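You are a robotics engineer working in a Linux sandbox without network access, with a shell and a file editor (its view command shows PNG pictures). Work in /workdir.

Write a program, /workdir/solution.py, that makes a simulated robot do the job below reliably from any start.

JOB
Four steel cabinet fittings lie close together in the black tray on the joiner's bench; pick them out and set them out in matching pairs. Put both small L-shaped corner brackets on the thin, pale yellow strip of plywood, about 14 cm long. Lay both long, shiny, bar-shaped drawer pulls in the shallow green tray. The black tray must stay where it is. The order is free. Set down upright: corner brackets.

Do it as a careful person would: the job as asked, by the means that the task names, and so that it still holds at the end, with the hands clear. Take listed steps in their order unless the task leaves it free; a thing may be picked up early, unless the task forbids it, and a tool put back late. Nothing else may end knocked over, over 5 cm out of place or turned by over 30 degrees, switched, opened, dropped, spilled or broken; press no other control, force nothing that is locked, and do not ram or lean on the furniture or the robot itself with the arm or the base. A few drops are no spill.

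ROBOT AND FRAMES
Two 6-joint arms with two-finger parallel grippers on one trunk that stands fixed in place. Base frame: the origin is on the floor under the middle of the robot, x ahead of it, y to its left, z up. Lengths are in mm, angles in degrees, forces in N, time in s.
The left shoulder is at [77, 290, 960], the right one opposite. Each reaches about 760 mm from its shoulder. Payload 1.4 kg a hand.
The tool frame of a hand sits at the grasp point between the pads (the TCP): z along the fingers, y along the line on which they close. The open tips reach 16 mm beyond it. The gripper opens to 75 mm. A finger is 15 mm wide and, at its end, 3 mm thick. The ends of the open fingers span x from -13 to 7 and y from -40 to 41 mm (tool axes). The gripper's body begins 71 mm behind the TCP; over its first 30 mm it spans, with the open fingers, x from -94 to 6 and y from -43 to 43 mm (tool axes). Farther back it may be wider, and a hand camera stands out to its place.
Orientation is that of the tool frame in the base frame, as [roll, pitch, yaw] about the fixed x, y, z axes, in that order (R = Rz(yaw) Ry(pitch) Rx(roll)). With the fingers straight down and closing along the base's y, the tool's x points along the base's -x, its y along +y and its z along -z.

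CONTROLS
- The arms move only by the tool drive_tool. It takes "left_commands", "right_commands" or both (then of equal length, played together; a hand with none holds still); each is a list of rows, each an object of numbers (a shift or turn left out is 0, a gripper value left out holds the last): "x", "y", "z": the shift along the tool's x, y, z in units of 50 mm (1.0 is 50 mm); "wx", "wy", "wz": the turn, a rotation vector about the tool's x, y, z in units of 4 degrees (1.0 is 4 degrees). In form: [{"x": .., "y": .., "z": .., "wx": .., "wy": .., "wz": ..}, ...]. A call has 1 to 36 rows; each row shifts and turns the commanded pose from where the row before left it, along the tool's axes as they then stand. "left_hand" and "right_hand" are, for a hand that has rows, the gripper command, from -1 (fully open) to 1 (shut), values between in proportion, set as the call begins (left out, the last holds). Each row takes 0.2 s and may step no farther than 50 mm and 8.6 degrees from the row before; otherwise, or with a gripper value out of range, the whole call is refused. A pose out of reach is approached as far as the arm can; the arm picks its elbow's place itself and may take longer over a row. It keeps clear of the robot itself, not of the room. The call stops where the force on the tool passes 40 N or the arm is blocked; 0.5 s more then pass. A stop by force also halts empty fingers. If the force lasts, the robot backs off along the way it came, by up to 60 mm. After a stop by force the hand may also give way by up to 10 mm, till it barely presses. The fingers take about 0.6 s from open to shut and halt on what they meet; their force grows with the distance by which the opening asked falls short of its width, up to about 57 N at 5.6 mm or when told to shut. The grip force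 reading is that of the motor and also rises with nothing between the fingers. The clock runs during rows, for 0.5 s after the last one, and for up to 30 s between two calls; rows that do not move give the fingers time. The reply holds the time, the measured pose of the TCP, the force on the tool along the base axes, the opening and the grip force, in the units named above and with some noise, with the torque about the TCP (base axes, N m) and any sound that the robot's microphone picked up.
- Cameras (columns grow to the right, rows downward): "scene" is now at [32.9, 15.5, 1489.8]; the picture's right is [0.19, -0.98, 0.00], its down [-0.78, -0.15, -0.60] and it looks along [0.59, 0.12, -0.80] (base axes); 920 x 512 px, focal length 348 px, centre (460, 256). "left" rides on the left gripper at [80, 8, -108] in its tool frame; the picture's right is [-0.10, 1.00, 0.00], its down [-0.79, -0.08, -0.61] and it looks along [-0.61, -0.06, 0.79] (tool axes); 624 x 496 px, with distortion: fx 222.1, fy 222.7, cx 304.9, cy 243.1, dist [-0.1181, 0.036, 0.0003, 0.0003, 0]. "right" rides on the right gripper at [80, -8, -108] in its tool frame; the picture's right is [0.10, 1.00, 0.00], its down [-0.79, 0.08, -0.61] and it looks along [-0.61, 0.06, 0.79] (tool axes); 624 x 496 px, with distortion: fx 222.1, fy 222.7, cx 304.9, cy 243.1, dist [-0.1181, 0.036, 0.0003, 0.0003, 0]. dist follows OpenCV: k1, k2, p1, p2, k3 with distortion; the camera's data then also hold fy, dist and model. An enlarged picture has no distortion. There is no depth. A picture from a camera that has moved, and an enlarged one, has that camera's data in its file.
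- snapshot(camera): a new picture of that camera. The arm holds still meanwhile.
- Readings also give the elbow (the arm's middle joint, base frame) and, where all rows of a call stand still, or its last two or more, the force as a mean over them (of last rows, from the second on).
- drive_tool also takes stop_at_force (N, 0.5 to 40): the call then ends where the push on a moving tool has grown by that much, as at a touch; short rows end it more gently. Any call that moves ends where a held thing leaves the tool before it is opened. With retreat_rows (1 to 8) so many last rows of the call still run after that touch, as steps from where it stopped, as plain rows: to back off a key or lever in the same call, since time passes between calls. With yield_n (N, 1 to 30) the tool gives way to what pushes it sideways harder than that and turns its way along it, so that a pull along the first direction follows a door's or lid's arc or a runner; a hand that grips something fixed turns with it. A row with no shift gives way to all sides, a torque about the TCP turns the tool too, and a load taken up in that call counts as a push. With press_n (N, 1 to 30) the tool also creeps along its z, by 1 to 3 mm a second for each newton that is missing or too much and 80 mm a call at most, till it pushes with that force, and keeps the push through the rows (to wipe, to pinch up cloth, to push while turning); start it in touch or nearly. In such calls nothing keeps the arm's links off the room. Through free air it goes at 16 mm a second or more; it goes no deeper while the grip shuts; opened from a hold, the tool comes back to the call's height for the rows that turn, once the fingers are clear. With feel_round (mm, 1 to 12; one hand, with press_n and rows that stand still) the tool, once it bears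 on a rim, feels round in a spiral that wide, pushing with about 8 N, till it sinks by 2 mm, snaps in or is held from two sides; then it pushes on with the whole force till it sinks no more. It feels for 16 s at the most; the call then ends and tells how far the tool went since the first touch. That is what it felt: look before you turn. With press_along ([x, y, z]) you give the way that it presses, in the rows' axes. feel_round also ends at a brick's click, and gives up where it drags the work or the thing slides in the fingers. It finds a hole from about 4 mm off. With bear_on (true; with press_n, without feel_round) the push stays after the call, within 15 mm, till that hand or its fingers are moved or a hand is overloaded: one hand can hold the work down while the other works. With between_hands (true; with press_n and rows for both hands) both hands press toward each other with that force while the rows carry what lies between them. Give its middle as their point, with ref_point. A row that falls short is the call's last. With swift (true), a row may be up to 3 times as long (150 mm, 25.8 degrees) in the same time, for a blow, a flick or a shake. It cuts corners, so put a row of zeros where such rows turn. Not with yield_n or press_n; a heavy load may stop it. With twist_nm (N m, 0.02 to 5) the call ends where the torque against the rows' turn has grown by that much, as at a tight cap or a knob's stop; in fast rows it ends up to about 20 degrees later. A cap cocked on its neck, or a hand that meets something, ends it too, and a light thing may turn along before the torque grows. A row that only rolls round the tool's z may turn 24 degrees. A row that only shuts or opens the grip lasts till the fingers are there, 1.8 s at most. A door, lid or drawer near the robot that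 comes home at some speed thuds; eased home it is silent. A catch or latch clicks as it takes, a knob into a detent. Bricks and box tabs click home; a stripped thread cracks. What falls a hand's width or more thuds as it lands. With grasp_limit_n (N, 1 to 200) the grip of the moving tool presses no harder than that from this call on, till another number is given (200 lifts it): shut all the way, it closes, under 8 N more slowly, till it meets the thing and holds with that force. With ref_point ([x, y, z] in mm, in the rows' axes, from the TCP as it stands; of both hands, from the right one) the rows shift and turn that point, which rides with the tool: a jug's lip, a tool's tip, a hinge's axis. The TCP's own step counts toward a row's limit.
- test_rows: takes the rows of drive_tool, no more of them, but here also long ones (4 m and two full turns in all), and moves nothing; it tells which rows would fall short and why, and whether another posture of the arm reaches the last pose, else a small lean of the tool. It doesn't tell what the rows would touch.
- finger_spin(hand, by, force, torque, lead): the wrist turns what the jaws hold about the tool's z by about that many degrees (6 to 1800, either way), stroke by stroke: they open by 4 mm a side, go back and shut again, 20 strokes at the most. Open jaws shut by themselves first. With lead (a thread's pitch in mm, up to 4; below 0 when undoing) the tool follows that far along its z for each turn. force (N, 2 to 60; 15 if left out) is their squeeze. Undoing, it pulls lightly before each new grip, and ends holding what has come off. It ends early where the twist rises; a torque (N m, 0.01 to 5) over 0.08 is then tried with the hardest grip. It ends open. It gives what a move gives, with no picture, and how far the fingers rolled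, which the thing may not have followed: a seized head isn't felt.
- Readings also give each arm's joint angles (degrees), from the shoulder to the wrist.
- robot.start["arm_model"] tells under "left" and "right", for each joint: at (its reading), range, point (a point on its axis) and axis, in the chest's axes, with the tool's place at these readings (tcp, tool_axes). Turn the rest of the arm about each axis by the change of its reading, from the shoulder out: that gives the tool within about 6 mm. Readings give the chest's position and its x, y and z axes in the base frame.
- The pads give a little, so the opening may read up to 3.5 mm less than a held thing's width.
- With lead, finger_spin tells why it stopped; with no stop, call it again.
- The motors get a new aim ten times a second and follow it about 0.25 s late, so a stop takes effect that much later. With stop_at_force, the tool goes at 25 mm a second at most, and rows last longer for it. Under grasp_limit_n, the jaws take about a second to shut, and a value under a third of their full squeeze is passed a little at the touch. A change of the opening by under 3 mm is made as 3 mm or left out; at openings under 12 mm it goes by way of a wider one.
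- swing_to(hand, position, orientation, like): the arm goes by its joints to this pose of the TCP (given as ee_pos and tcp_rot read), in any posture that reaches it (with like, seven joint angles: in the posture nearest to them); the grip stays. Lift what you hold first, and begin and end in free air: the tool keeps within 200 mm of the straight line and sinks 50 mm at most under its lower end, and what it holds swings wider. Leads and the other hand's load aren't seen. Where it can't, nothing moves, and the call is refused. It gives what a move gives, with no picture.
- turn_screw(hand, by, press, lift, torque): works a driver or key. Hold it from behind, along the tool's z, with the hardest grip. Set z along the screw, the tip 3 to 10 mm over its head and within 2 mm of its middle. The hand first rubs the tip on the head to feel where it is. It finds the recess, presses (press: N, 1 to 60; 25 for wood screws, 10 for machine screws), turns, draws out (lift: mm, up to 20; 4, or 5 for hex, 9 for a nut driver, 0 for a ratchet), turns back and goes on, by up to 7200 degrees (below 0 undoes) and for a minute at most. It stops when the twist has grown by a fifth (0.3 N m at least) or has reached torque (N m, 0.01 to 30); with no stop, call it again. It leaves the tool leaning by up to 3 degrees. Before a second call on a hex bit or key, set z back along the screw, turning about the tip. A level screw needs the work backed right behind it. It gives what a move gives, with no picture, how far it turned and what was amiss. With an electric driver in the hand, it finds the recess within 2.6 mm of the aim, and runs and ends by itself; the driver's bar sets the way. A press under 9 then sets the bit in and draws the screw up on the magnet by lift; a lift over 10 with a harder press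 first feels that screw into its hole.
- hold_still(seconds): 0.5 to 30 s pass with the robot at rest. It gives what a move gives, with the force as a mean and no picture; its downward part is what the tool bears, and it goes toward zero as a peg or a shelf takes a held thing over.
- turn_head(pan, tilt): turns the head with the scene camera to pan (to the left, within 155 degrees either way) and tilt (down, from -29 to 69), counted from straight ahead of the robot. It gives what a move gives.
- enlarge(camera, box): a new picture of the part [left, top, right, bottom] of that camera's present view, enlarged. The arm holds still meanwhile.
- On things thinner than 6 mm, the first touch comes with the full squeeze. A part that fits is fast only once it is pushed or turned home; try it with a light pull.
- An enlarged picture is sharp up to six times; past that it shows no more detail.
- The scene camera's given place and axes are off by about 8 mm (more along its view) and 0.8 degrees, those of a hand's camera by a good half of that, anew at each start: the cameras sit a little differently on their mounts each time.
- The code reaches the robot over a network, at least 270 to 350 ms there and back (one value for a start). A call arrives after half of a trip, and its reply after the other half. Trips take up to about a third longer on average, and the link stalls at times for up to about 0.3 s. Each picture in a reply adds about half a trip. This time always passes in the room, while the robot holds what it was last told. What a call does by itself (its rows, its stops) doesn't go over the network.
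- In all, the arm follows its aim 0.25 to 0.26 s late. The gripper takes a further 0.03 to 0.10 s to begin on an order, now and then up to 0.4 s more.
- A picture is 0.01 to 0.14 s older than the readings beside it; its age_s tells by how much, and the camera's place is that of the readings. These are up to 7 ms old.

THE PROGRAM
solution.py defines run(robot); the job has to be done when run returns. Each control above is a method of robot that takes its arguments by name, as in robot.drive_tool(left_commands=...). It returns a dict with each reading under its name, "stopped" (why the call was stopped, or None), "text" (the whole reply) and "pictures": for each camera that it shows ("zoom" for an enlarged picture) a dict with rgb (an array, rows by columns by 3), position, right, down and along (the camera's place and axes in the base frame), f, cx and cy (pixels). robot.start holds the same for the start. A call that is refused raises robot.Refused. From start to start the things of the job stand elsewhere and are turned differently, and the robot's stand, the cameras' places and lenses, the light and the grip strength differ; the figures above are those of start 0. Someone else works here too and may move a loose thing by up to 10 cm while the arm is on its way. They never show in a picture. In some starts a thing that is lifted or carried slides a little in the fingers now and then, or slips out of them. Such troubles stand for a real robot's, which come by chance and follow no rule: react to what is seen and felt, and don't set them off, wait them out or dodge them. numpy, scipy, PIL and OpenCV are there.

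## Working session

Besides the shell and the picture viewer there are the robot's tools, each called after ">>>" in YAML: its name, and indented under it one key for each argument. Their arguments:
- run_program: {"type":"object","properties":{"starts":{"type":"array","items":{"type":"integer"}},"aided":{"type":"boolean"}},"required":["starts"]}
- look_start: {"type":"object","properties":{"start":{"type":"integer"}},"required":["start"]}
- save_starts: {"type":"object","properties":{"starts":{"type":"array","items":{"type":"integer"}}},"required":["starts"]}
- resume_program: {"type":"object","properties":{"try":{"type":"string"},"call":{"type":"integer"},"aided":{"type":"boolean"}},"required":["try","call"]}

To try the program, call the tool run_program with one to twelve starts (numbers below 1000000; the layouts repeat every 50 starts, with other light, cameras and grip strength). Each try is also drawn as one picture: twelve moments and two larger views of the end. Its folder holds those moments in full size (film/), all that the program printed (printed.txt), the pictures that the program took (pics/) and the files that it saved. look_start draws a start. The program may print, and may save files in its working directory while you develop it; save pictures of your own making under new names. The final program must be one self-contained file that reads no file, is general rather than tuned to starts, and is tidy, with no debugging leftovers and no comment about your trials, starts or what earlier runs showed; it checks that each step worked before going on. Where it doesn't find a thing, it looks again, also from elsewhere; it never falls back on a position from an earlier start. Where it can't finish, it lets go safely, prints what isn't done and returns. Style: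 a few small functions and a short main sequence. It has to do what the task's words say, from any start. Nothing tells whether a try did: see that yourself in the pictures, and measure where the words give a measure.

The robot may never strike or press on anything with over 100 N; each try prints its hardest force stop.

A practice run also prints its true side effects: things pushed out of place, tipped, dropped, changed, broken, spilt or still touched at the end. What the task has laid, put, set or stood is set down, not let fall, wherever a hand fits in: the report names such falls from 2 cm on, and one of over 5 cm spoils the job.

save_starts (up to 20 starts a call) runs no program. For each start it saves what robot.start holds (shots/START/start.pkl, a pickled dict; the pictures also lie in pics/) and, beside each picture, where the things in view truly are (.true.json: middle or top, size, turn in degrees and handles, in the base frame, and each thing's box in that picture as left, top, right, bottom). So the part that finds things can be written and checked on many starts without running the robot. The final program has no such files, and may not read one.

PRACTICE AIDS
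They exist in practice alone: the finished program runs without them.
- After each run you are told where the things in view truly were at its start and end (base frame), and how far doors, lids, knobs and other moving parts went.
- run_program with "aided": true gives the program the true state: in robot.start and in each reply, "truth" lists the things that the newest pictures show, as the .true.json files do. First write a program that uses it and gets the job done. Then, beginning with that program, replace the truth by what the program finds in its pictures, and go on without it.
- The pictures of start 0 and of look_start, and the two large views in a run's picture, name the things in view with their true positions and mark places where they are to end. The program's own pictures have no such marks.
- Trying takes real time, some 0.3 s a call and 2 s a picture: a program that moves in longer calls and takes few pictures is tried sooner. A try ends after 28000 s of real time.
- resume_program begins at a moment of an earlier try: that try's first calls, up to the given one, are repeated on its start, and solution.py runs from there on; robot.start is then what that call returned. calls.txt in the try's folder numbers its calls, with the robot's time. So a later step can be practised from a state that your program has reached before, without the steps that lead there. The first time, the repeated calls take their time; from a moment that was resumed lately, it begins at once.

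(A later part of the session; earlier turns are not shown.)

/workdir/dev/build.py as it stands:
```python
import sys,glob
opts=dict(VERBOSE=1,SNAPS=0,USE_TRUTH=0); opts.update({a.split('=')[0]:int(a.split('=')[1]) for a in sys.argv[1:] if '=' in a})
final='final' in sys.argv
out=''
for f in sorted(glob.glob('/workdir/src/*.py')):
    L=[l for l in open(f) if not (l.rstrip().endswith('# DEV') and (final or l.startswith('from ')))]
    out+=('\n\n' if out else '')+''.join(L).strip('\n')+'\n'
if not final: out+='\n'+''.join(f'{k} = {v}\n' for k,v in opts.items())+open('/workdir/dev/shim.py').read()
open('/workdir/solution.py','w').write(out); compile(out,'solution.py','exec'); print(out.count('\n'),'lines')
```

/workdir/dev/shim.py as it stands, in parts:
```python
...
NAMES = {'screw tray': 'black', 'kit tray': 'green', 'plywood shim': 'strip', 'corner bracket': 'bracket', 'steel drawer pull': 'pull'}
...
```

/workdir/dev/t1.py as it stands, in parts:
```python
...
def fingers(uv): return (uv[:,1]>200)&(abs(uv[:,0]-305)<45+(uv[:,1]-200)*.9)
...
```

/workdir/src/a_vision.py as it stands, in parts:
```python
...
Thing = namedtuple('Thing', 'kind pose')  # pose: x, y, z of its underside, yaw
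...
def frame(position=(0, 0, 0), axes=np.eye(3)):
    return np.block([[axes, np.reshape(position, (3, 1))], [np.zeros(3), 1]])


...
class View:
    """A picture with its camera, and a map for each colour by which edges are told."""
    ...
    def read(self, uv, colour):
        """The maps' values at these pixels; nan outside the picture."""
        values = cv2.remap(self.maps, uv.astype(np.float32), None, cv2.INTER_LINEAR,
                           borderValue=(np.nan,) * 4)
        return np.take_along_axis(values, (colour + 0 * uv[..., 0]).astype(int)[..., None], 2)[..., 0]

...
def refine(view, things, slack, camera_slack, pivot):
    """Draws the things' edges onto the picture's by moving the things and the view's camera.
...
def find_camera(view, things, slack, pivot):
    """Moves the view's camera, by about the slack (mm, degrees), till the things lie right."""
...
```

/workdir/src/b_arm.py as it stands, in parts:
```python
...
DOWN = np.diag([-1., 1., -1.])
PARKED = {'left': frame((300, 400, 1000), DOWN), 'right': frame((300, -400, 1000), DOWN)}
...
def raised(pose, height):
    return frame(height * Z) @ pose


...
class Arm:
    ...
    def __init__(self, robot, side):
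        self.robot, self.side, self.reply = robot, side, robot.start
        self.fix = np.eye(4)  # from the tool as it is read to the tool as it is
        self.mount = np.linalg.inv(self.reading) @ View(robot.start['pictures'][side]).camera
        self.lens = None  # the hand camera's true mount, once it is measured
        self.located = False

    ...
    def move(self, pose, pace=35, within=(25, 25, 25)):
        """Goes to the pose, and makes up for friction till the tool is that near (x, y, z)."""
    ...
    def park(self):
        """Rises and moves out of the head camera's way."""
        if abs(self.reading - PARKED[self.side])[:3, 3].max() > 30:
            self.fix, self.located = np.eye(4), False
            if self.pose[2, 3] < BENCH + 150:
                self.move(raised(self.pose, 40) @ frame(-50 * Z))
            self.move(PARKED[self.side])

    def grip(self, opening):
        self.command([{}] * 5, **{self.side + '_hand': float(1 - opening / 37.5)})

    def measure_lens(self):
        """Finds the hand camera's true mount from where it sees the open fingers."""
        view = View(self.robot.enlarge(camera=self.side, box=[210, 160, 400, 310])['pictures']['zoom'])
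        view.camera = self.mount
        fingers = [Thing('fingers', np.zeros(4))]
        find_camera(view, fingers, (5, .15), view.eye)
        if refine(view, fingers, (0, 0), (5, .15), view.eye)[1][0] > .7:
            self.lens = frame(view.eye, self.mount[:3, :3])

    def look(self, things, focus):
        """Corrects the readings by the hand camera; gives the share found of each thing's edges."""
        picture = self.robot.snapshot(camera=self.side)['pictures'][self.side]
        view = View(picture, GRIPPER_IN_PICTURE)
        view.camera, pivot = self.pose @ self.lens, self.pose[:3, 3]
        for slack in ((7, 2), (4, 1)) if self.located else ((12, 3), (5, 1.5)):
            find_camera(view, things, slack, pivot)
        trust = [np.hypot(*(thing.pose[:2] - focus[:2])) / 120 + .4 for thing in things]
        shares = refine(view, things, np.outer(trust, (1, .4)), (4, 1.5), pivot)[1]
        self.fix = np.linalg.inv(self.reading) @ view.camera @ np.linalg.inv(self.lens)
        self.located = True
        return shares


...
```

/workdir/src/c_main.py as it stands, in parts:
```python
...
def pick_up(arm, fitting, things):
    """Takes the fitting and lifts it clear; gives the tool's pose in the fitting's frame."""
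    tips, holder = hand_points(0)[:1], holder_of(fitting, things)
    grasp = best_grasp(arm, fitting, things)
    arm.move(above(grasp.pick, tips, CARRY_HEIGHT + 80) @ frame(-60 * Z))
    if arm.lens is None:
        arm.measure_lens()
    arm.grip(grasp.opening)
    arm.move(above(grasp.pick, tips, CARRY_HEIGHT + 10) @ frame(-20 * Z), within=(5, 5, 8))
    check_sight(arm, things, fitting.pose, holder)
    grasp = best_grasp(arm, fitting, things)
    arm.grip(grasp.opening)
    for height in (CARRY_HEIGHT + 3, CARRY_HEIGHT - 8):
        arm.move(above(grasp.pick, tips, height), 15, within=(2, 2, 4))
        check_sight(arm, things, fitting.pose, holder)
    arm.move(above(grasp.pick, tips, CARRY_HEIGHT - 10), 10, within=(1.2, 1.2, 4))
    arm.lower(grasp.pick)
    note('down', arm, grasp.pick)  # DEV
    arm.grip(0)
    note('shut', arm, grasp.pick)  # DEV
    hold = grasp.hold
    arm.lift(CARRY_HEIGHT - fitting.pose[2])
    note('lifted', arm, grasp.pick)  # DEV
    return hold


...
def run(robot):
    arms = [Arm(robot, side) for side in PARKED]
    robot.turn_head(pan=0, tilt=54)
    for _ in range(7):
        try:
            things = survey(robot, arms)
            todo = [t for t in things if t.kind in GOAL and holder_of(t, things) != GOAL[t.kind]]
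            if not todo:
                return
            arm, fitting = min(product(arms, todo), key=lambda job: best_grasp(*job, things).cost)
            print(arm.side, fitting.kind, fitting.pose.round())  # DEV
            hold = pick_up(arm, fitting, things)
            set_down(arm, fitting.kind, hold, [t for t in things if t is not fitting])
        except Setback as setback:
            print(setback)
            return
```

>>> run_program:
  starts: [10]
  aided: true

```text
start 10: the program ran to its end; ended at 25 s after 15 calls; force stops 0; side effects: none; picture: runs/008_start10/film.png
truly, at the start (base frame, mm): corner bracket middle [446.0, 7.0, 824.0], turned 0.0 degrees; plywood shim middle [488.0, -165.0, 804.0], turned -22.0 degrees; corner bracket middle [506.0, 7.0, 824.0], turned 0.0 degrees; steel drawer pull middle [480.0, 40.0, 809.0], turned 0.0 degrees; kit tray top [545.0, 178.0, 804.0], turned -2.0 degrees; steel drawer pull middle [485.0, 74.0, 809.0], turned 0.0 degrees; screw tray middle [490.0, 40.0, 822.0], turned 0.0 degrees; kit tray middle [545.0, 178.0, 815.0], turned -2.0 degrees; ash caul middle [560.0, 300.0, 817.0], turned -5.0 degrees
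truly, at the end (base frame, mm): corner bracket middle [446.0, 7.0, 824.0], turned 0.0 degrees; plywood shim middle [488.0, -165.0, 804.0], turned -22.0 degrees; corner bracket middle [506.0, 7.0, 824.0], turned 0.0 degrees; steel drawer pull middle [480.0, 40.0, 809.0], turned 0.0 degrees; kit tray top [545.0, 178.0, 804.0], turned -2.0 degrees; steel drawer pull middle [485.0, 74.0, 809.0], turned 0.0 degrees; screw tray middle [490.0, 40.0, 822.0], turned 0.0 degrees; kit tray middle [545.0, 178.0, 815.0], turned -2.0 degrees; ash caul middle [560.0, 300.0, 817.0], turned -5.0 degrees; glue cup middle [800.0, 110.0, 825.0], turned 0.0 degrees; bed slat middle [644.0, 470.0, 848.0], turned -4.0 degrees; bed slat middle [655.0, 420.0, 820.0], turned -4.0 degrees; bed slat middle [657.0, 488.0, 820.0], turned -4.0 degrees; bed slat middle [670.0, 520.0, 864.0], turned -4.0 degrees; bed slat middle [654.0, 588.0, 864.0], turned -4.0 degrees; bed slat middle [644.0, 606.0, 848.0], turned -4.0 degrees
right bracket [486.   6. 804. -90.]
Traceback (most recent call last):
  File "solution.py", line 741, in run
    try: _run(Spy(robot))
         ~~~~^^^^^^^^^^^^
  File "solution.py", line 670, in run
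    hold = pick_up(arm, fitting, things)
  File "solution.py", line 625, in pick_up
    check_sight(arm, things, fitting.pose, holder)
    ~~~~~~~~~~~^^^^^^^^^^^^^^^^^^^^^^^^^^^^^^^^^^^
  File "solution.py", line 611, in check_sight
    shares = arm.look(things, focus)
  File "solution.py", line 717, in _spy_look
    before = self.pose; sh = _look(self, things, focus)
                             ~~~~~^^^^^^^^^^^^^^^^^^^^^
  File "solution.py", line 449, in look
    view.camera, pivot = self.pose @ self.lens, self.pose[:3, 3]
                         ~~~~~~~~~~^~~~~~~~~~~
ValueError: matmul: Input operand 1 does not have enough dimensions (has 0, gufunc core with signature (n?,k),(k,m?)->(n?,m?) requires 1)

cpu 5 s
```

```bash
cd /workdir; ls runs/008_start10/pics | grep png; cat > dev/lg.py <<'E'
from tv import *
from c_main import *
def load(d):
    L=pickle.load(open(f'runs/{d}/log.pkl','rb'))
    for e in L:
        if 'r' in e: e['dir']=d
    return L
def pic(e):
    (k,p),=e['r']['pictures'].items(); p=dict(p)
    import glob
    f=f"runs/{e['dir']}/pics/{e['n']+OFF:03d}_{k}.png"
    p['rgb']=cv2.imread(f)[...,::-1].copy(); return p
OFF=1
E
cd dev; cd ..; python3 - <<'E'
import sys; sys.path[:0]=['dev']
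from lg import *
L=load('008_start10')
for e in L:
    if 'r' in e: print(e['n'],e['call'],list(e['r']['pictures']),e['r'].get('right_grip_width'),e['r'].get('right_ee_pos'))
E
```

```text
000_left.png
000_right.png
000_scene.png
005_scene.png
006_zoom.png
007_zoom.png
008_zoom.png
009_zoom.png
014_zoom.png
018_right.png
0 start ['scene', 'right', 'left'] 75.1 [261.2, -81.3, 1001.2]
1 turn_head [] 75.1 [261.3, -81.3, 1001.2]
2 drive_tool [] 75.1 [261.3, -81.3, 1001.2]
3 drive_tool [] 75.1 [296.3, -399.2, 999.2]
4 snapshot ['scene'] None None
5 enlarge ['zoom'] None None
6 enlarge ['zoom'] None None
7 enlarge ['zoom'] None None
8 enlarge ['zoom'] None None
9 drive_tool [] 75.1 [475.4, -51.6, 1014.3]
10 drive_tool [] 75.1 [475.4, -48.7, 1013.3]
11 drive_tool [] 75.1 [475.7, -45.6, 1014.0]
12 enlarge ['zoom'] None None
13 drive_tool [] 28.6 [476.4, -44.9, 1013.6]
14 drive_tool [] 28.6 [485.8, -1.3, 913.6]
15 snapshot ['right'] None None
```

```bash
cd /workdir; cat > dev/lg.py <<'E'
from tv import *
from c_main import *
import glob
def load(d):
    L=pickle.load(open(f'runs/{d}/log.pkl','rb'))
    F=[f for f in sorted(glob.glob(f'runs/{d}/pics/*.png')) if '/000_' not in f]
    P=[e for e in L[1:] if 'r' in e and e['r']['pictures']]
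    assert len(F)==len(P),(len(F),len(P))
    for e,f in zip(P,F): e['file']=f
    return L
def pic(e):
    (k,p),=e['r']['pictures'].items(); p=dict(p)
    p['rgb']=cv2.imread(e['file'])[...,::-1].copy(); return p
E
python3 - <<'E'
import sys; sys.path[:0]=['dev']
from lg import *
L=load('008_start10')
for e in L[9:12]+L[14:15]: print(e['r']['text'][:700],'\n')
E
```

```text
Traceback (most recent call last):
  File "<stdin>", line 4, in <module>
KeyError: 'r'
```

View /workdir/runs/008_start10/pics/014_zoom.png

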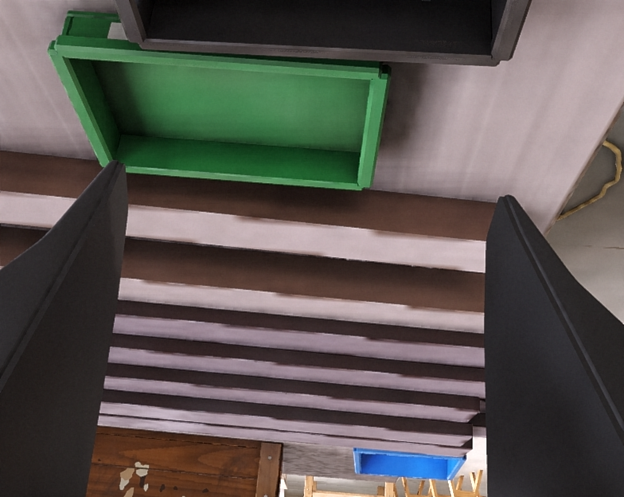

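```bash
cd /workdir; python3 - <<'E'
import sys; sys.path[:0]=['dev']
from lg import *
L=[e for e in load('008_start10') if 'r' in e]
for e in L[9:11]+L[14:15]: print(e['r']['text'][:900],'\n')
print(L[0]['r']['arm_model']['right']['range'])
E
```

```text
time: 17.6
left_ee_pos: [300.0, 402.2, 1002.6]
left_tcp_rot: [179.5, 0.0, -179.9]
left_contact_force: [-1.3, -1.3, -1.3]
left_wrist_torque: [0.05, 0.01, 0.04]
left_grip_width: 75.1
left_grasp_force: 0.1
left_joint angles: [-19.5, 6.5, 0.0, 92.6, 80.7, 90.5, -19.4]
left_elbow: [107.0, 317.0, 1222.0]
right_ee_pos: [475.4, -51.6, 1014.3]
right_tcp_rot: [179.2, 28.8, -97.2]
right_contact_force: [3.1, 0.0, 1.1]
right_wrist_torque: [-0.03, 0.05, -0.04]
right_grip_width: 75.1
right_grasp_force: 0.0
right_joint angles: [26.6, 48.2, 0.0, 28.1, 87.3, 65.9, -52.8]
right_elbow: [254.0, -203.2, 1135.9]
right hand out of reach, approached as far as the arm can: row 14 (row 14: joint 4 at its end (1 is at the shoulder); short by 32.0 mm and 7.0 degrees)
right joints allow a turn about the tool's z of: [0.0, -60.0]
chest position: [0.0, 0.1, 960.0]
chest axes: [[1.0, 0.0, 0.0], [0.0, 1.0, 0.0], [0.0, 0. 

time: 18.6
left_ee_pos: [300.1, 402.2, 1002.6]
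left_tcp_rot: [179.5, 0.0, -179.9]
left_contact_force: [-2.1, -1.0, -1.3]
left_wrist_torque: [0.08, -0.02, 0.03]
left_grip_width: 75.1
left_grasp_force: 0.0
left_joint angles: [-19.5, 6.5, 0.0, 92.6, 80.7, 90.5, -19.4]
left_elbow: [107.0, 317.0, 1222.0]
right_ee_pos: [475.4, -48.7, 1013.3]
right_tcp_rot: [179.3, 29.1, -96.8]
right_contact_force: [2.8, 0.8, 2.0]
right_wrist_torque: [-0.05, 0.0, -0.01]
right_grip_width: 75.1
right_grasp_force: 0.1
right_joint angles: [26.9, 48.1, 0.0, 28.6, 86.7, 65.7, -52.9]
right_elbow: [253.1, -202.0, 1135.9]
right hand out of reach, approached as far as the arm can: row 1 (row 1: joint 4 at its end (1 is at the shoulder); short by 28.0 mm and 6.0 degrees)
right joints allow a turn about the tool's z of: [0.0, -60.0]
chest position: [0.0, 0.1, 960.0]
chest axes: [[1.0, 0.0, 0.0], [0.0, 1.0, 0.0], [0.0, 0.0, 

time: 24.5
left_ee_pos: [300.1, 402.2, 1002.8]
left_tcp_rot: [179.5, 0.0, -179.9]
left_contact_force: [-1.1, -0.5, -0.6]
left_wrist_torque: [0.06, -0.01, 0.04]
left_grip_width: 75.1
left_grasp_force: 0.2
left_joint angles: [-19.5, 6.5, 0.0, 92.6, 80.7, 90.5, -19.4]
left_elbow: [107.0, 317.0, 1222.0]
right_ee_pos: [485.8, -1.3, 913.6]
right_tcp_rot: [-179.3, 30.4, -89.8]
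right_contact_force: [-0.9, -0.2, 2.6]
right_wrist_torque: [-0.04, 0.0, -0.06]
right_grip_width: 28.6
right_grasp_force: 0.1
right_joint angles: [30.8, 49.2, 0.0, 50.6, 63.0, 64.6, -55.3]
right_elbow: [249.1, -187.0, 1132.0]
right joints allow a turn about the tool's z of: [180.0, -60.0]
chest position: [0.0, 0.1, 960.0]
chest axes: [[1.0, 0.0, 0.0], [0.0, 1.0, 0.0], [0.0, 0.0, 1.0]]
head pan, tilt: [0.0, 54.0] 

[[-148.0, 173.0], [-88.0, 118.0], [0.0, 0.0], [2.0, 175.0], [-88.0, 88.0], [2.0, 178.0], [-118.0, 118.0]]
```

```bash
cd /workdir; python3 - <<'E'
s=open('src/b_arm.py').read()
a=s.index("    def measure_lens"); b=s.index("    def look")
s=s[:a]+'''    def measure_lens(self):
        """Finds the hand camera's true mount from where it sees the open fingers.

        The fingers stay dark in every picture, while each part of the ground is bright in some.
        """
        self.grip(75)
        pictures = []
        for share in (.3, .5, .75, 1):
            self.move(frame(PARKED[self.side][:3, 3] * (1, share, 1), DOWN))
            pictures.append(self.robot.enlarge(camera=self.side, box=[210, 160, 400, 310])['pictures']['zoom'])
        view = View({**pictures[0], 'rgb': np.max([picture['rgb'] for picture in pictures], 0)})
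        view.camera, fingers = self.mount, [Thing('fingers', np.zeros(4))]
        find_camera(view, fingers, (5, .15), view.eye)
        share = refine(view, fingers, (0, 0), (5, .15), view.eye)[1][0]
        print('lens', share.round(2), (view.eye - self.mount[:3, 3]).round(1))  # DEV
        if share > .6:
            self.lens = frame(view.eye, self.mount[:3, :3])

'''+s[b:]
s=s.replace("self.lens = None  # the hand camera's true mount, once it is measured","self.lens = self.mount  # the hand camera's true mount, once it is measured")
s=s.replace("self.move(raised(self.pose, 40) @ frame(-50 * Z))","self.move(raised(self.pose, 30) @ frame(-30 * Z))")
open('src/b_arm.py','w').write(s)
s=open('src/c_main.py').read()
s=s.replace("""CARRY_HEIGHT + 80) @ frame(-60 * Z))
    if arm.lens is None:
        arm.measure_lens()
""","""CARRY_HEIGHT + 40) @ frame(-40 * Z))
""")
s=s.replace("""    robot.turn_head(pan=0, tilt=54)
""","""    robot.turn_head(pan=0, tilt=54)
    for arm in arms:
        arm.measure_lens()
""")
open('src/c_main.py','w').write(s)
E
python3 dev/build.py VERBOSE=2 SNAPS=1 USE_TRUTH=1
```

```text
753 lines
```

>>> run_program:
  starts: [10]
  aided: true

```text
start 10: the program ran to its end; ended at 295 s after 193 calls; force stops 0; side effects: none; picture: runs/009_start10/film.png
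truly, at the start (base frame, mm): corner bracket middle [446.0, 7.0, 824.0], turned 0.0 degrees; plywood shim middle [488.0, -165.0, 804.0], turned -22.0 degrees; corner bracket middle [506.0, 7.0, 824.0], turned 0.0 degrees; steel drawer pull middle [480.0, 40.0, 809.0], turned 0.0 degrees; kit tray top [545.0, 178.0, 804.0], turned -2.0 degrees; steel drawer pull middle [485.0, 74.0, 809.0], turned 0.0 degrees; screw tray middle [490.0, 40.0, 822.0], turned 0.0 degrees; kit tray middle [545.0, 178.0, 815.0], turned -2.0 degrees; ash caul middle [560.0, 300.0, 817.0], turned -5.0 degrees
truly, at the end (base frame, mm): corner bracket middle [521.0, -181.0, 828.0], turned -22.0 degrees; plywood shim middle [489.0, -164.0, 804.0], turned -22.0 degrees; corner bracket middle [447.0, -147.0, 828.0], turned -25.0 degrees; steel drawer pull middle [544.0, 203.0, 809.0], turned -1.0 degrees; kit tray top [545.0, 176.0, 804.0], turned -2.0 degrees; steel drawer pull middle [546.0, 162.0, 809.0], turned -2.0 degrees; ash caul middle [560.0, 300.0, 817.0], turned -5.0 degrees; mitred rail middle [604.0, -563.0, 822.0], turned 33.0 degrees; bed slat middle [644.0, 470.0, 848.0], turned -4.0 degrees; kit tray middle [545.0, 176.0, 815.0], turned -2.0 degrees; bed slat middle [655.0, 420.0, 820.0], turned -4.0 degrees; bed slat middle [657.0, 488.0, 820.0], turned -4.0 degrees; bed slat middle [670.0, 520.0, 864.0], turned -4.0 degrees; bed slat middle [654.0, 588.0, 864.0], turned -4.0 degrees; bed slat middle [644.0, 606.0, 848.0], turned -4.0 degrees; screw tray middle [488.0, 46.0, 822.0], turned 1.0 degrees
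look [-1.2  2.  -0.6] [0.61 0.64 0.   0.76 0.31 0.5  0.06]
  down [-0.8 -0.9  4.6] w 20.5 F [-0.9, -0.3, 0.1] e 57.7 stopped in row 2 (right hand): the force on the tool changed by as much as was asked; the commanded pose now lies on the row's line, as far along as the tool got
  shut [-0.8 -1.1  4.5] w 2.0 F [2.1, 1.2, -0.5] e 57.7 
  lifted [-1.4 -1.8 67.2] w 2.0 F [-3.2, -1.8, -2.5] e 43.7 
  look [ 3.8 -6.8  2. ] [0.   0.29 0.99 0.   0.   0.  ]
  look [ 0.7 -2.3  1. ] [0.   0.02 0.88 0.   0.   0.  ]
  placed [4.6 3.2 4.6] w 2.0 F [-2.7, -1.5, 9.9] e 100.1 
  opened [ -6.   -2.1 -15.5] w 14.0 F [0.0, 0.3, 1.9] e 101.0 
left pull [479.  26. 804.  -0.]
  look [-3.  -7.1  1.8] [0.74 0.68 0.77 0.89 0.86 0.88 0.87]
  look [0.5 0.2 0. ] [0.68 0.65 0.79 0.82 0.88 0.9  0.43]
  look [ 0.2  0.2 -0.1] [0.7  0.64 0.83 0.76 0.93 0.92 0.27]
  down [ 0.9 -0.7 -0.2] w 28.6 F [1.9, -1.3, 3.8] e 75.7 
  shut [ 1.3 -0.8 -0.1] w 10.1 F [-0.5, -0.8, 1.2] e 75.6 
  lifted [ 1.9 -0.3 59.8] w 10.1 F [0.6, -0.6, -2.1] e 67.7 
  look [1.1 2.1 0.8] [0.81 0.7  0.   0.   0.   0.  ]
  look [ 0.6  1.4 -0.4] [0.78 0.65 0.   0.   0.   0.  ]
  placed [ 0.4 -0.5 -0.7] w 10.1 F [0.9, -0.3, 2.4] e 81.5 
  opened [ 0.7 -0.1 -0.8] w 22.0 F [1.1, -0.1, 1.4] e 81.6 
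right bracket [425.   7. 804. -90.]
  look [-2.6 -0.9  4.1] [0.69 0.72 0.   0.59 0.91 0.5  0.  ]
  look [-0.3 -1.   1. ] [0.67 0.69 0.   0.4  0.88 0.43 0.  ]
  look [-1.5  0.6 -2. ] [0.64 0.72 0.   0.55 0.28 0.52 0.  ]
  down [-1.8  0.5 -1.8] w 14.0 F [-3.8, -3.6, 1.8] e 76.5 
  shut [-1.4  0.2 -2.6] w 2.0 F [-3.7, -2.2, 0.9] e 76.4 
  lifted [-2.  -0.8 52.9] w 2.0 F [0.0, 1.4, -2.1] e 67.4 
  look [-2.8  1.   0.6] [0.   0.73 0.97 0.   0.54 0.81]
  look [0.1 0.8 0.4] [0.   0.8  0.96 0.   0.31 0.77]
  placed [ 1.  -0.  -0.3] w 2.0 F [0.5, -0.1, 1.1] e 78.7 
  opened [ 0.7 -0.6 -1. ] w 14.0 F [-0.2, 0.7, 1.6] e 78.7 
left pull [480.  60. 804.   1.]
  look [-5.2 -8.1  1.8] [0.66 0.75 0.77 0.54 0.86 0.51 0.43]
  look [ 1.   0.8 -0.2] [0.64 0.75 0.86 0.53 0.92 0.56 0.  ]
  look [0.9 1.4 0.3] [0.66 0.76 0.87 0.52 0.94 0.46 0.  ]
  down [-1.8  0.8  0.3] w 22.0 F [1.5, -0.4, 2.0] e 76.2 
  shut [-1.7  0.7  0.3] w 10.1 F [1.0, 0.1, 3.0] e 76.2 
  lifted [-0.8  0.4 59.3] w 10.1 F [1.3, -0.1, -2.0] e 67.6 
  look [ 0.5 -0.7 -0.7] [0.82 0.77 0.04 0.91 0.   0.  ]
  look [ 0.1 -0.7  2. ] [0.62 0.79 0.   0.88 0.   0.  ]
  placed [0.7 0.1 0.3] w 10.1 F [-0.4, 0.8, 2.8] e 69.4 
  opened [ 0.8 -0.2  0.8] w 22.0 F [-0.1, -0.1, -0.9] e 69.3 
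cpu 50 s
```

View /workdir/runs/009_start10/film.png

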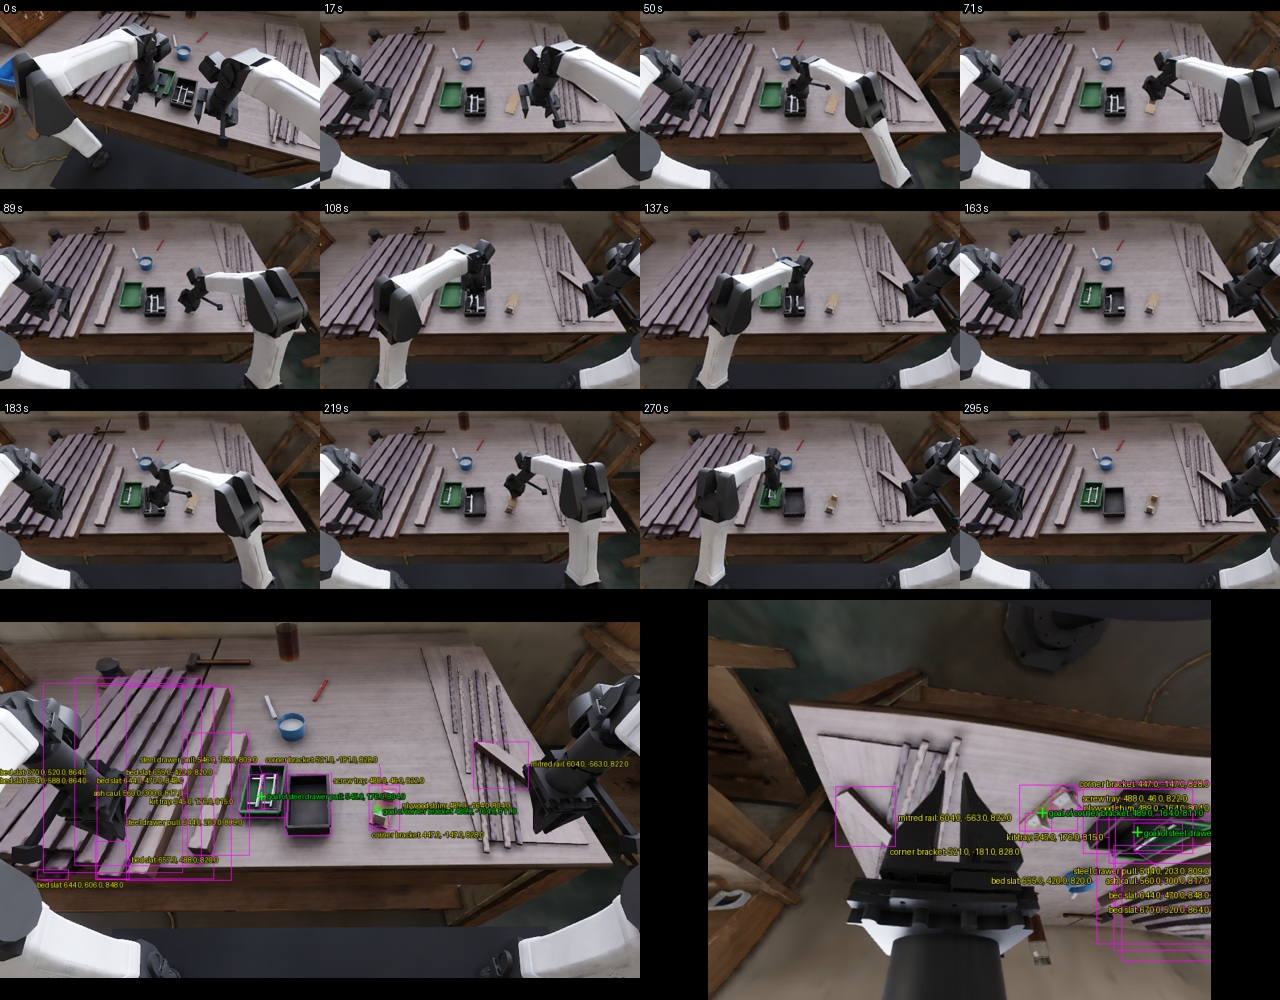

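```bash
cd /workdir; head -8 runs/009_start10/printed.txt; cat > dev/tr.py <<'E'
from lg import *
L=load(sys.argv[1]); a,b=int(sys.argv[2]),int(sys.argv[3]); n=0
for e in L:
    n=e.get('n',n)
    if not a<=n<=b: continue
    if e['call']=='drive_tool':
        r=e['r']; s='left' if 'left_commands' in e['kw'] else 'right'; rows=e['kw'][s+'_commands']
        R=Rotation.from_euler('xyz',r[s+'_tcp_rot'],degrees=True).as_matrix()
        d=R@np.sum([[q.get(k,0) for k in 'xyz'] for q in rows],0)*50
        print(n,s[0],'%5.1f'%r['time'],len(rows),'cmd',d.round(1),'at',r[s+'_ee_pos'],'F',r[s+'_contact_force'],'w',r[s+'_grip_width'],{k:round(v,2) for k,v in e['kw'].items() if 'comm' not in k} or '',(r['stopped'] or '')[:60],'OOR' if 'out of reach' in r['text'] else '')
    elif e['call'] in('snapshot','enlarge'):
        tr=[t for t in e['r'].get('truth',[]) if t['name'] in NAMES and 'centre' in t]
        print(n,e['file'][-13:],' '.join(NAMES[t['name']][:3]+'%d,%d,%d/%d/%d'%(*t['centre'],t['yaw'],t['tilt']) for t in sorted(tr,key=lambda t:t['name'])) if len(sys.argv)>4 else '')
    elif e['call']=='look': print('   look',(e['after']-e['before'])[:3,3].round(1),rv(e['after']@np.linalg.inv(e['before'])).round(1),e['shares'].round(2))
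    elif e['call']=='note': print('   ',e['tag'],(e['pose']-e['goal'])[:3,3].round(1))
E
python3 dev/tr.py 009_start10 24 75 t
```

```text
lens 0.92 [-2.9  4.7 -1.2]
lens 0.91 [-1.9 -0.   1.5]
right bracket [486.   5. 804. -90.]
  look [-3.1 -1.3  2.3] [0.73 0.76 0.   0.67 0.65 0.5  0.46]
  look [-0.9  1.7 -0.5] [0.7  0.73 0.   0.78 0.77 0.51 0.24]
  look [-1.2  2.  -0.6] [0.61 0.64 0.   0.76 0.31 0.5  0.06]
  down [-0.8 -0.9  4.6] w 20.5 F [-0.9, -0.3, 0.1] e 57.7 stopped in row 2 (right hand): the force on the tool changed by as much as was asked; the commanded pose now lies on the row's line, as far along as the tool got
  shut [-0.8 -1.1  4.5] w 2.0 F [2.1, 1.2, -0.5] e 57.7 
24 /027_zoom.png bra446,7,824/0/0 bra506,7,824/0/0 gre545,178,815/-2/0 str488,-165,804/-22/0 pul480,40,809/0/2 pul485,74,809/0/1
25 r  35.9 15 cmd [-139.1  359.7   36.5] at [486.2, -16.1, 963.3] F [-6.4, -2.6, -2.3] w 75.1   
26 r  37.9 5 cmd [0. 0. 0.] at [486.7, -15.7, 962.9] F [-4.1, -2.8, -1.7] w 28.6 {'right_hand': 0.23}  
27 r  39.3 3 cmd [ -1.3  13.8 -56.2] at [486.3, -0.7, 908.5] F [-6.8, -4.2, -0.8] w 28.6   
28 032_right.png bra446,7,824/0/0 bra506,7,824/0/0 gre545,178,815/-2/0 str488,-165,804/-22/0 bla490,40,822/0/0 pul480,40,809/0/2 pul485,74,809/0/1
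   look [-3.1 -1.3  2.3] [-1.1 -2.4 -0.8] [0.73 0.76 0.   0.67 0.65 0.5  0.46]
29 r  44.1 5 cmd [0. 0. 0.] at [486.9, -0.1, 907.9] F [2.4, 0.0, 1.2] w 20.5 {'right_hand': 0.44}  
30 r  45.5 3 cmd [  1.9   4.2 -28.2] at [485.9, 7.5, 880.1] F [-4.4, -2.7, -0.4] w 20.5   
31 r  46.8 2 cmd [ 2.7 -1.8 -0.1] at [488.9, 7.5, 880.2] F [-1.5, -1.7, 0.5] w 20.5   
32 037_right.png bra446,7,824/0/0 bra506,7,824/0/0 gre545,178,815/-2/0 str488,-165,804/-22/0 bla490,40,822/0/0 pul480,40,809/0/2 pul485,74,809/0/1
   look [-0.9  1.7 -0.5] [-0.4 -0.4 -0.4] [0.7  0.73 0.   0.78 0.77 0.51 0.24]
33 r  49.9 2 cmd [  0.5  -3.4 -10.8] at [488.8, 3.3, 864.6] F [3.3, 1.9, 0.6] w 20.5   
34 r  51.1 2 cmd [0.7 0.8 4.9] at [487.2, 3.1, 865.4] F [-4.4, -1.3, -1.2] w 20.5   
35 r  52.4 2 cmd [2.2 0.9 4.1] at [491.9, 6.0, 874.9] F [3.2, 2.2, 0.8] w 20.5   
36 r  53.6 2 cmd [-2.5 -2.  -5.4] at [488.6, 3.1, 866.3] F [0.2, 0.9, -0.6] w 20.5   
37 043_right.png bra446,7,824/0/0 bra506,7,824/0/0 gre545,178,815/-2/0 str488,-165,804/-22/0 bla490,40,822/0/0 pul480,40,809/0/2 pul485,74,809/0/1
   look [-1.2  2.  -0.6] [-0.1 -0.   0.3] [0.61 0.64 0.   0.76 0.31 0.5  0.06]
38 r  56.8 2 cmd [ 2.1 -1.1  1.8] at [490.1, 1.8, 867.3] F [-3.9, -1.9, -0.5] w 20.5   
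39 r  58.4 4 cmd [  0.7   0.3 -13. ] at [493.5, 3.1, 864.2] F [0.6, 0.1, 0.8] w 20.5 {'stop_at_force': 10}  
40 r  60.0 4 cmd [ -2.9  -1.1 -11.4] at [488.9, 0.3, 845.5] F [2.8, 2.2, 0.5] w 20.5 {'stop_at_force': 10}  
41 r  61.4 2 cmd [ 1.8  1.8 -4.2] at [489.9, 1.2, 845.9] F [-0.9, -0.3, 0.1] w 20.5 {'stop_at_force': 10} stopped in row 2 (right hand): the force on the tool changed 
    down [-0.8 -0.9  4.6]
42 049_right.png bra446,7,824/0/0 bra506,7,824/0/0 gre545,178,815/-2/0 str488,-165,804/-22/0 bla490,40,822/0/0 pul480,40,809/0/2 pul485,74,809/0/1
43 r  64.1 5 cmd [0. 0. 0.] at [489.9, 1.0, 845.8] F [2.1, 1.2, -0.5] w 2.0 {'right_hand': 1.0}  
    shut [-0.8 -1.1  4.5]
44 052_right.png bra446,7,824/0/0 bra508,7,825/0/4 gre545,178,815/-2/0 str488,-165,804/-22/0 bla490,40,822/0/0 pul480,40,809/0/2 pul485,74,809/0/1
45 r  66.2 4 cmd [ 0.4  0.3 29. ] at [487.4, 0.1, 864.3] F [-1.3, -1.0, -2.3] w 2.0   
46 r  68.1 5 cmd [ 2.2  0.7 39.5] at [489.3, 0.3, 908.5] F [-3.2, -1.8, -2.5] w 2.0   
    lifted [-1.4 -1.8 67.2]
47 055_right.png bra446,7,824/0/0 bra507,7,888/0/3 gre545,178,815/-2/0 str488,-165,804/-22/0 bla490,40,822/0/0 pul480,40,809/0/2 pul485,74,809/0/1
48 r  71.0 8 cmd [ -76.  -138.1   -3.2] at [446.0, -151.1, 902.0] F [-1.8, 0.0, -1.5] w 2.0   
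49 058_right.png bra446,7,824/0/0 bra463,-155,881/-21/1 gre545,178,815/-2/0 str488,-165,804/-22/0 bla490,40,822/0/0 pul480,40,809/0/2 pul485,74,809/0/1
   look [ 3.8 -6.8  2. ] [1.9 0.2 0.8] [0.   0.29 0.99 0.   0.   0.  ]
50 r  74.1 3 cmd [ -5.2   5.9 -21.2] at [440.3, -146.1, 884.7] F [3.8, 0.3, 0.1] w 2.0   
51 060_right.png bra446,7,824/0/0 bra458,-151,864/-23/0 gre545,178,815/-2/0 str488,-165,804/-22/0 bla490,40,822/0/0 pul480,40,809/0/2 pul485,74,809/0/1
   look [ 0.7 -2.3  1. ] [ 1.1  0.1 -0.2] [0.   0.02 0.88 0.   0.   0.  ]
52 r  77.2 3 cmd [ -0.3   3.  -10.1] at [441.1, -143.2, 879.2] F [-3.4, -2.8, 0.4] w 2.0   
53 r  78.4 2 cmd [-1.3  0.3 -4.5] at [439.6, -143.1, 873.0] F [-1.0, -1.2, 0.1] w 2.0   
54 r  80.2 5 cmd [  0.3   0.2 -16.1] at [440.4, -142.1, 859.8] F [-0.4, 0.6, 1.4] w 2.0 {'stop_at_force': 10}  
55 r  82.0 5 cmd [ -0.2  -0.5 -19.1] at [443.5, -140.1, 847.3] F [3.0, 0.3, 6.2] w 2.0 {'stop_at_force': 10}  
56 r  83.5 3 cmd [-3.6 -2.7 -6.6] at [444.4, -140.4, 847.0] F [1.3, -0.6, 7.4] w 2.0 {'stop_at_force': 10}  
57 r  84.9 3 cmd [-4.4 -2.4 -6.3] at [444.8, -140.4, 846.7] F [-1.3, -0.6, 9.1] w 2.0 {'stop_at_force': 10}  
58 r  86.3 3 cmd [-4.8 -2.5 -6. ] at [444.6, -139.6, 846.4] F [-2.7, -1.5, 9.9] w 2.0 {'stop_at_force': 10}  
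    placed [4.6 3.2 4.6]
59 070_right.png bra446,7,824/0/0 bra463,-143,828/-22/2 gre545,178,815/-2/0 str489,-164,804/-22/0 bla490,40,822/0/0 pul480,40,809/0/2 pul485,74,809/0/1
60 r  88.8 5 cmd [0. 0. 0.] at [433.7, -145.0, 826.2] F [0.0, 0.3, 1.9] w 14.0 {'right_hand': 0.63}  
    opened [ -6.   -2.1 -15.5]
61 073_right.png bra446,7,824/0/0 bra457,-144,828/-28/0 gre545,178,815/-2/0 str489,-164,804/-22/0 bla490,40,822/0/0 pul480,40,809/0/2 pul485,74,809/0/1
62 r  91.0 4 cmd [ 1.4  0.6 27. ] at [423.2, -149.0, 838.4] F [0.2, -0.5, -2.7] w 14.0   
63 r  93.0 6 cmd [ 9.   3.9 42.2] at [434.6, -145.8, 879.8] F [-0.2, -0.4, -1.9] w 14.0   
64 r  94.4 3 cmd [ -3.2 -10.7  57.8] at [431.0, -154.3, 938.9] F [-0.1, 0.9, -2.3] w 14.0   
65 r  97.7 12 cmd [-216.8 -111.6  114.7] at [300.6, -401.7, 1000.7] F [-2.2, 1.9, -2.1] w 14.0   
66 079_scene.png bra446,7,824/0/0 bra447,-147,828/-25/0 gre545,178,815/-2/0 str489,-164,804/-22/0 pul480,40,809/0/2 pul485,74,809/0/1
67 /080_zoom.png bra446,7,824/0/0 bra447,-147,828/-25/0 gre545,178,815/-2/0 str489,-164,804/-22/0 pul480,40,809/0/2 pul485,74,809/0/1
68 /081_zoom.png bra446,7,824/0/0 bra447,-147,828/-25/0 gre545,178,815/-2/0 str489,-164,804/-22/0 pul480,40,809/0/2 pul485,74,809/0/1
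69 /082_zoom.png bra446,7,824/0/0 bra447,-147,828/-25/0 gre545,178,815/-2/0 str489,-164,804/-22/0 pul480,40,809/0/2 pul485,74,809/0/1
70 /083_zoom.png bra446,7,824/0/0 bra447,-147,828/-25/0 gre545,178,815/-2/0 str489,-164,804/-22/0 pul480,40,809/0/2 pul485,74,809/0/1
71 l 107.7 13 cmd [ 165.9 -372.6   -0.7] at [459.7, 28.4, 959.2] F [-8.4, 6.3, -3.7] w 75.1   
72 l 110.0 5 cmd [0. 0. 0.] at [460.0, 28.5, 959.0] F [-4.1, 3.5, -1.1] w 28.6 {'left_hand': 0.23}  
73 l 111.4 3 cmd [  7.3  -3.  -51.5] at [468.8, 23.4, 912.0] F [-0.7, 0.4, 2.0] w 28.6   
74 /088_left.png bra446,7,824/0/0 bra447,-147,828/-25/0 gre545,178,815/-2/0 str489,-164,804/-22/0 bla490,40,822/0/0 pul480,40,809/0/2 pul485,74,809/0/1
   look [-3.  -7.1  1.8] [-1.2 -2.3  0.3] [0.74 0.68 0.77 0.89 0.86 0.88 0.87]
75 l 115.1 5 cmd [0. 0. 0.] at [468.8, 23.5, 911.8] F [-1.0, 0.9, 0.8] w 28.6 {'left_hand': 0.23}  
```

```bash
cd /workdir; python3 dev/tr.py 009_start10 76 260 t | awk '/png/{s=$0; sub(/^[0-9]+ [^ ]+ /,"",s); if(s==p) next; p=s} {print}' | grep -v "^[0-9]* [lr] .* cmd \[0. 0. 0.\]" | cut -c1-150 | sed -n '1,24p;88,130p'; ls -l --time-style=full-iso runs/009_start10/pics | awk '{print $7,$9}' | grep png | sed -n '1~12p'
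```

```text
76 l 116.7 4 cmd [  8.7  10.1 -31.2] at [476.2, 33.8, 878.8] F [-3.8, 1.3, 0.2] w 28.6   
77 l 117.9 2 cmd [ 2.4 -1.1  1.9] at [478.8, 32.3, 879.1] F [-0.6, 0.2, 0.2] w 28.6   
78 /093_left.png bra446,7,824/0/0 bra447,-147,828/-25/0 gre545,178,815/-2/0 str489,-164,804/-22/0 bla490,40,822/0/0 pul480,40,809/0/2 pul485,74,809/0/
   look [0.5 0.2 0. ] [ 0.1 -0.   0. ] [0.68 0.65 0.79 0.82 0.88 0.9  0.43]
79 l 120.8 2 cmd [-0.7  0.3 -9.5] at [478.9, 32.0, 871.5] F [-2.6, 0.6, 0.8] w 28.6   
   look [ 0.2  0.2 -0.1] [-0.1  0.  -0.2] [0.7  0.64 0.83 0.76 0.93 0.92 0.27]
81 l 123.6 2 cmd [-1.   0.4 -3.8] at [479.0, 32.0, 869.0] F [0.8, -0.5, 1.1] w 28.6   
82 l 125.6 6 cmd [ -1.    0.3 -24.4] at [477.2, 32.0, 846.0] F [-0.2, 0.5, 1.7] w 28.6 {'stop_at_force': 10}  
83 l 127.3 4 cmd [  0.6   0.5 -12.9] at [476.3, 33.3, 831.1] F [-2.7, 1.5, 0.7] w 28.6 {'stop_at_force': 10}  
84 l 128.9 4 cmd [  1.7  -1.  -10.9] at [479.4, 31.4, 822.0] F [-0.6, -0.2, 0.4] w 28.6 {'stop_at_force': 10}  
85 l 130.1 2 cmd [-1.5  1.  -1.8] at [478.8, 31.7, 820.0] F [1.9, -1.3, 3.8] w 28.6 {'stop_at_force': 10}  
    down [ 0.9 -0.7 -0.2]
    shut [ 1.3 -0.8 -0.1]
88 /105_left.png bra447,6,824/0/0 bra447,-147,828/-25/0 gre545,178,815/-2/0 str489,-164,804/-22/0 bla490,41,822/0/0 pul480,39,809/0/0 pul485,75,809/0/
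89 l 134.7 4 cmd [ 1.1 -0.8 29. ] at [471.7, 36.1, 826.9] F [-0.1, -0.7, -4.1] w 10.1   
90 l 136.9 7 cmd [ 6.4 -3.6 51.4] at [479.8, 32.1, 880.0] F [0.6, -0.6, -2.1] w 10.1   
    lifted [ 1.9 -0.3 59.8]
91 /108_left.png bra446,9,824/0/0 bra447,-147,828/-25/0 gre545,178,815/-2/0 str489,-164,804/-22/0 bla489,44,822/1/0 pul480,39,868/0/0 pul484,78,809/1/
92 l 140.1 9 cmd [ 66.4 163.1   3.1] at [541.9, 195.3, 890.5] F [-2.7, 0.8, -1.2] w 10.1   
93 /111_left.png bra446,9,824/0/0 bra447,-147,828/-25/0 gre545,178,815/-2/0 str489,-164,804/-22/0 bla489,44,822/1/0 pul543,205,881/-1/0 pul484,78,809/
   look [1.1 2.1 0.8] [-0.2 -0.   0.4] [0.81 0.7  0.   0.   0.   0.  ]
94 l 143.5 4 cmd [  1.3  -1.3 -33.1] at [547.0, 193.4, 867.4] F [0.7, -0.2, 1.0] w 10.1   
95 l 144.8 2 cmd [-4.7  0.8 -9.9] at [542.4, 194.2, 856.0] F [-0.6, -0.1, 1.0] w 10.1   
96 /115_left.png bra446,9,824/0/0 bra447,-147,828/-25/0 gre545,178,815/-2/0 str489,-164,804/-22/0 bla489,44,822/1/0 pul544,205,847/-2/0 pul484,78,809/
164 l 254.5 4 cmd [ -1.    1.2 -14.3] at [481.2, 66.3, 834.0] F [0.1, -0.7, 1.9] w 22.0 {'stop_at_force': 10}  
165 l 256.1 4 cmd [  0.1  -0.1 -13.9] at [479.6, 66.9, 820.4] F [1.5, -0.4, 2.0] w 22.0 {'stop_at_force': 10}  
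    down [-1.8  0.8  0.3]
    shut [-1.7  0.7  0.3]
168 /196_left.png bra521,-181,828/-22/0 bra447,-147,828/-25/0 gre545,178,815/-2/0 str489,-164,804/-22/0 bla489,44,822/1/0 pul544,204,809/-1/2 pul483,7
169 l 260.8 4 cmd [ 0.9 -0.5 29. ] at [474.3, 70.1, 828.9] F [0.7, 0.4, -3.5] w 10.1   
170 l 262.8 6 cmd [ 4.6 -2.9 49.6] at [480.6, 66.4, 879.4] F [1.3, -0.1, -2.0] w 10.1   
    lifted [-0.8  0.4 59.3]
171 /199_left.png bra521,-181,828/-22/0 bra447,-147,828/-25/0 gre545,178,815/-2/0 str489,-164,804/-22/0 bla488,46,822/1/0 pul544,204,809/-1/2 pul483,7
172 l 265.3 6 cmd [63.8 85.   4.4] at [542.6, 150.8, 896.5] F [-6.0, 1.6, -2.2] w 10.1   
173 l 266.5 2 cmd [ -0.7   2.3 -13.4] at [542.9, 151.4, 884.4] F [-12.3, 3.0, -1.2] w 10.1   
174 /202_left.png bra521,-181,828/-22/0 bra447,-147,828/-25/0 gre545,178,815/-2/0 str489,-164,804/-22/0 bla488,46,822/1/0 pul544,204,809/-1/2 pul545,1
   look [ 0.5 -0.7 -0.7] [-0.1  0.4  0.2] [0.82 0.77 0.04 0.91 0.   0.  ]
175 l 269.8 3 cmd [ -1.2   2.4 -25.6] at [542.3, 153.7, 860.3] F [2.4, -0.8, 1.1] w 10.1   
176 /205_left.png bra521,-181,828/-22/0 bra447,-147,828/-25/0 gre545,178,815/-2/0 str489,-164,804/-22/0 bla488,46,822/1/0 pul544,204,809/-1/2 pul545,1
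   look [ 0.1 -0.7  2. ] [ 0.2 -0.2 -0. ] [0.62 0.79 0.   0.88 0.   0.  ]
177 l 273.0 2 cmd [-0.8  0.7 -8.5] at [541.2, 154.3, 851.8] F [0.8, -1.2, 0.9] w 10.1   
178 l 274.9 5 cmd [  0.3   0.1 -17. ] at [541.7, 154.5, 836.8] F [0.1, -0.7, 1.9] w 10.1 {'stop_at_force': 10}  
179 l 276.7 5 cmd [ -0.2  -0.1 -19. ] at [542.1, 154.4, 819.6] F [-0.1, -0.5, 2.3] w 10.1 {'stop_at_force': 10}  
180 l 277.9 2 cmd [-0.6 -0.  -1.8] at [542.1, 154.4, 819.5] F [-0.3, -0.4, 2.6] w 10.1 {'stop_at_force': 10}  
181 l 279.1 2 cmd [-0.6 -0.  -1.7] at [542.2, 154.5, 819.1] F [-0.4, 0.8, 2.8] w 10.1 {'stop_at_force': 10}  
    placed [0.7 0.1 0.3]
182 /211_left.png bra521,-181,828/-22/0 bra447,-147,828/-25/0 gre545,178,815/-2/0 str489,-164,804/-22/0 bla488,46,822/1/0 pul544,204,809/-1/2 pul546,1
    opened [ 0.8 -0.2  0.8]
184 /213_left.png bra521,-181,828/-22/0 bra447,-147,828/-25/0 gre545,176,815/-2/0 str489,-164,804/-22/0 bla488,46,822/1/0 pul544,203,809/-1/2 pul546,1
185 l 284.2 4 cmd [ 0.9 -0.3 29. ] at [535.8, 156.8, 824.7] F [0.4, -0.3, -2.1] w 22.0   
186 l 286.4 7 cmd [ 5.3 -2.  53.1] at [544.2, 153.7, 880.5] F [1.2, -0.1, -2.1] w 22.0   
187 l 287.9 3 cmd [-10.4   0.4  58.2] at [535.1, 155.3, 940.2] F [0.5, -0.2, -1.6] w 22.0   
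188 l 290.9 11 cmd [-227.6  237.4   99.8] at [300.4, 399.4, 1001.9] F [2.5, 1.0, 0.3] w 22.0   
189 219_scene.png bra521,-181,828/-22/0 bra447,-147,828/-25/0 gre545,176,815/-2/0 str489,-164,804/-22/0 pul544,203,809/-1/2 pul546,162,809/-2/2
191 /221_zoom.png bra521,-181,828/-22/0 bra447,-147,828/-25/0 gre545,176,815/-2/0 str489,-164,804/-22/0 bla488,46,822/1/0 pul544,203,809/-1/2 pul546,1
00:00:00.000000000 000_left.png
00:00:00.000000000 024_zoom.png
00:00:00.000000000 070_right.png
00:00:00.000000000 108_left.png
00:00:00.000000000 143_right.png
00:00:00.000000000 176_zoom.png
00:00:00.000000000 220_zoom.png
```

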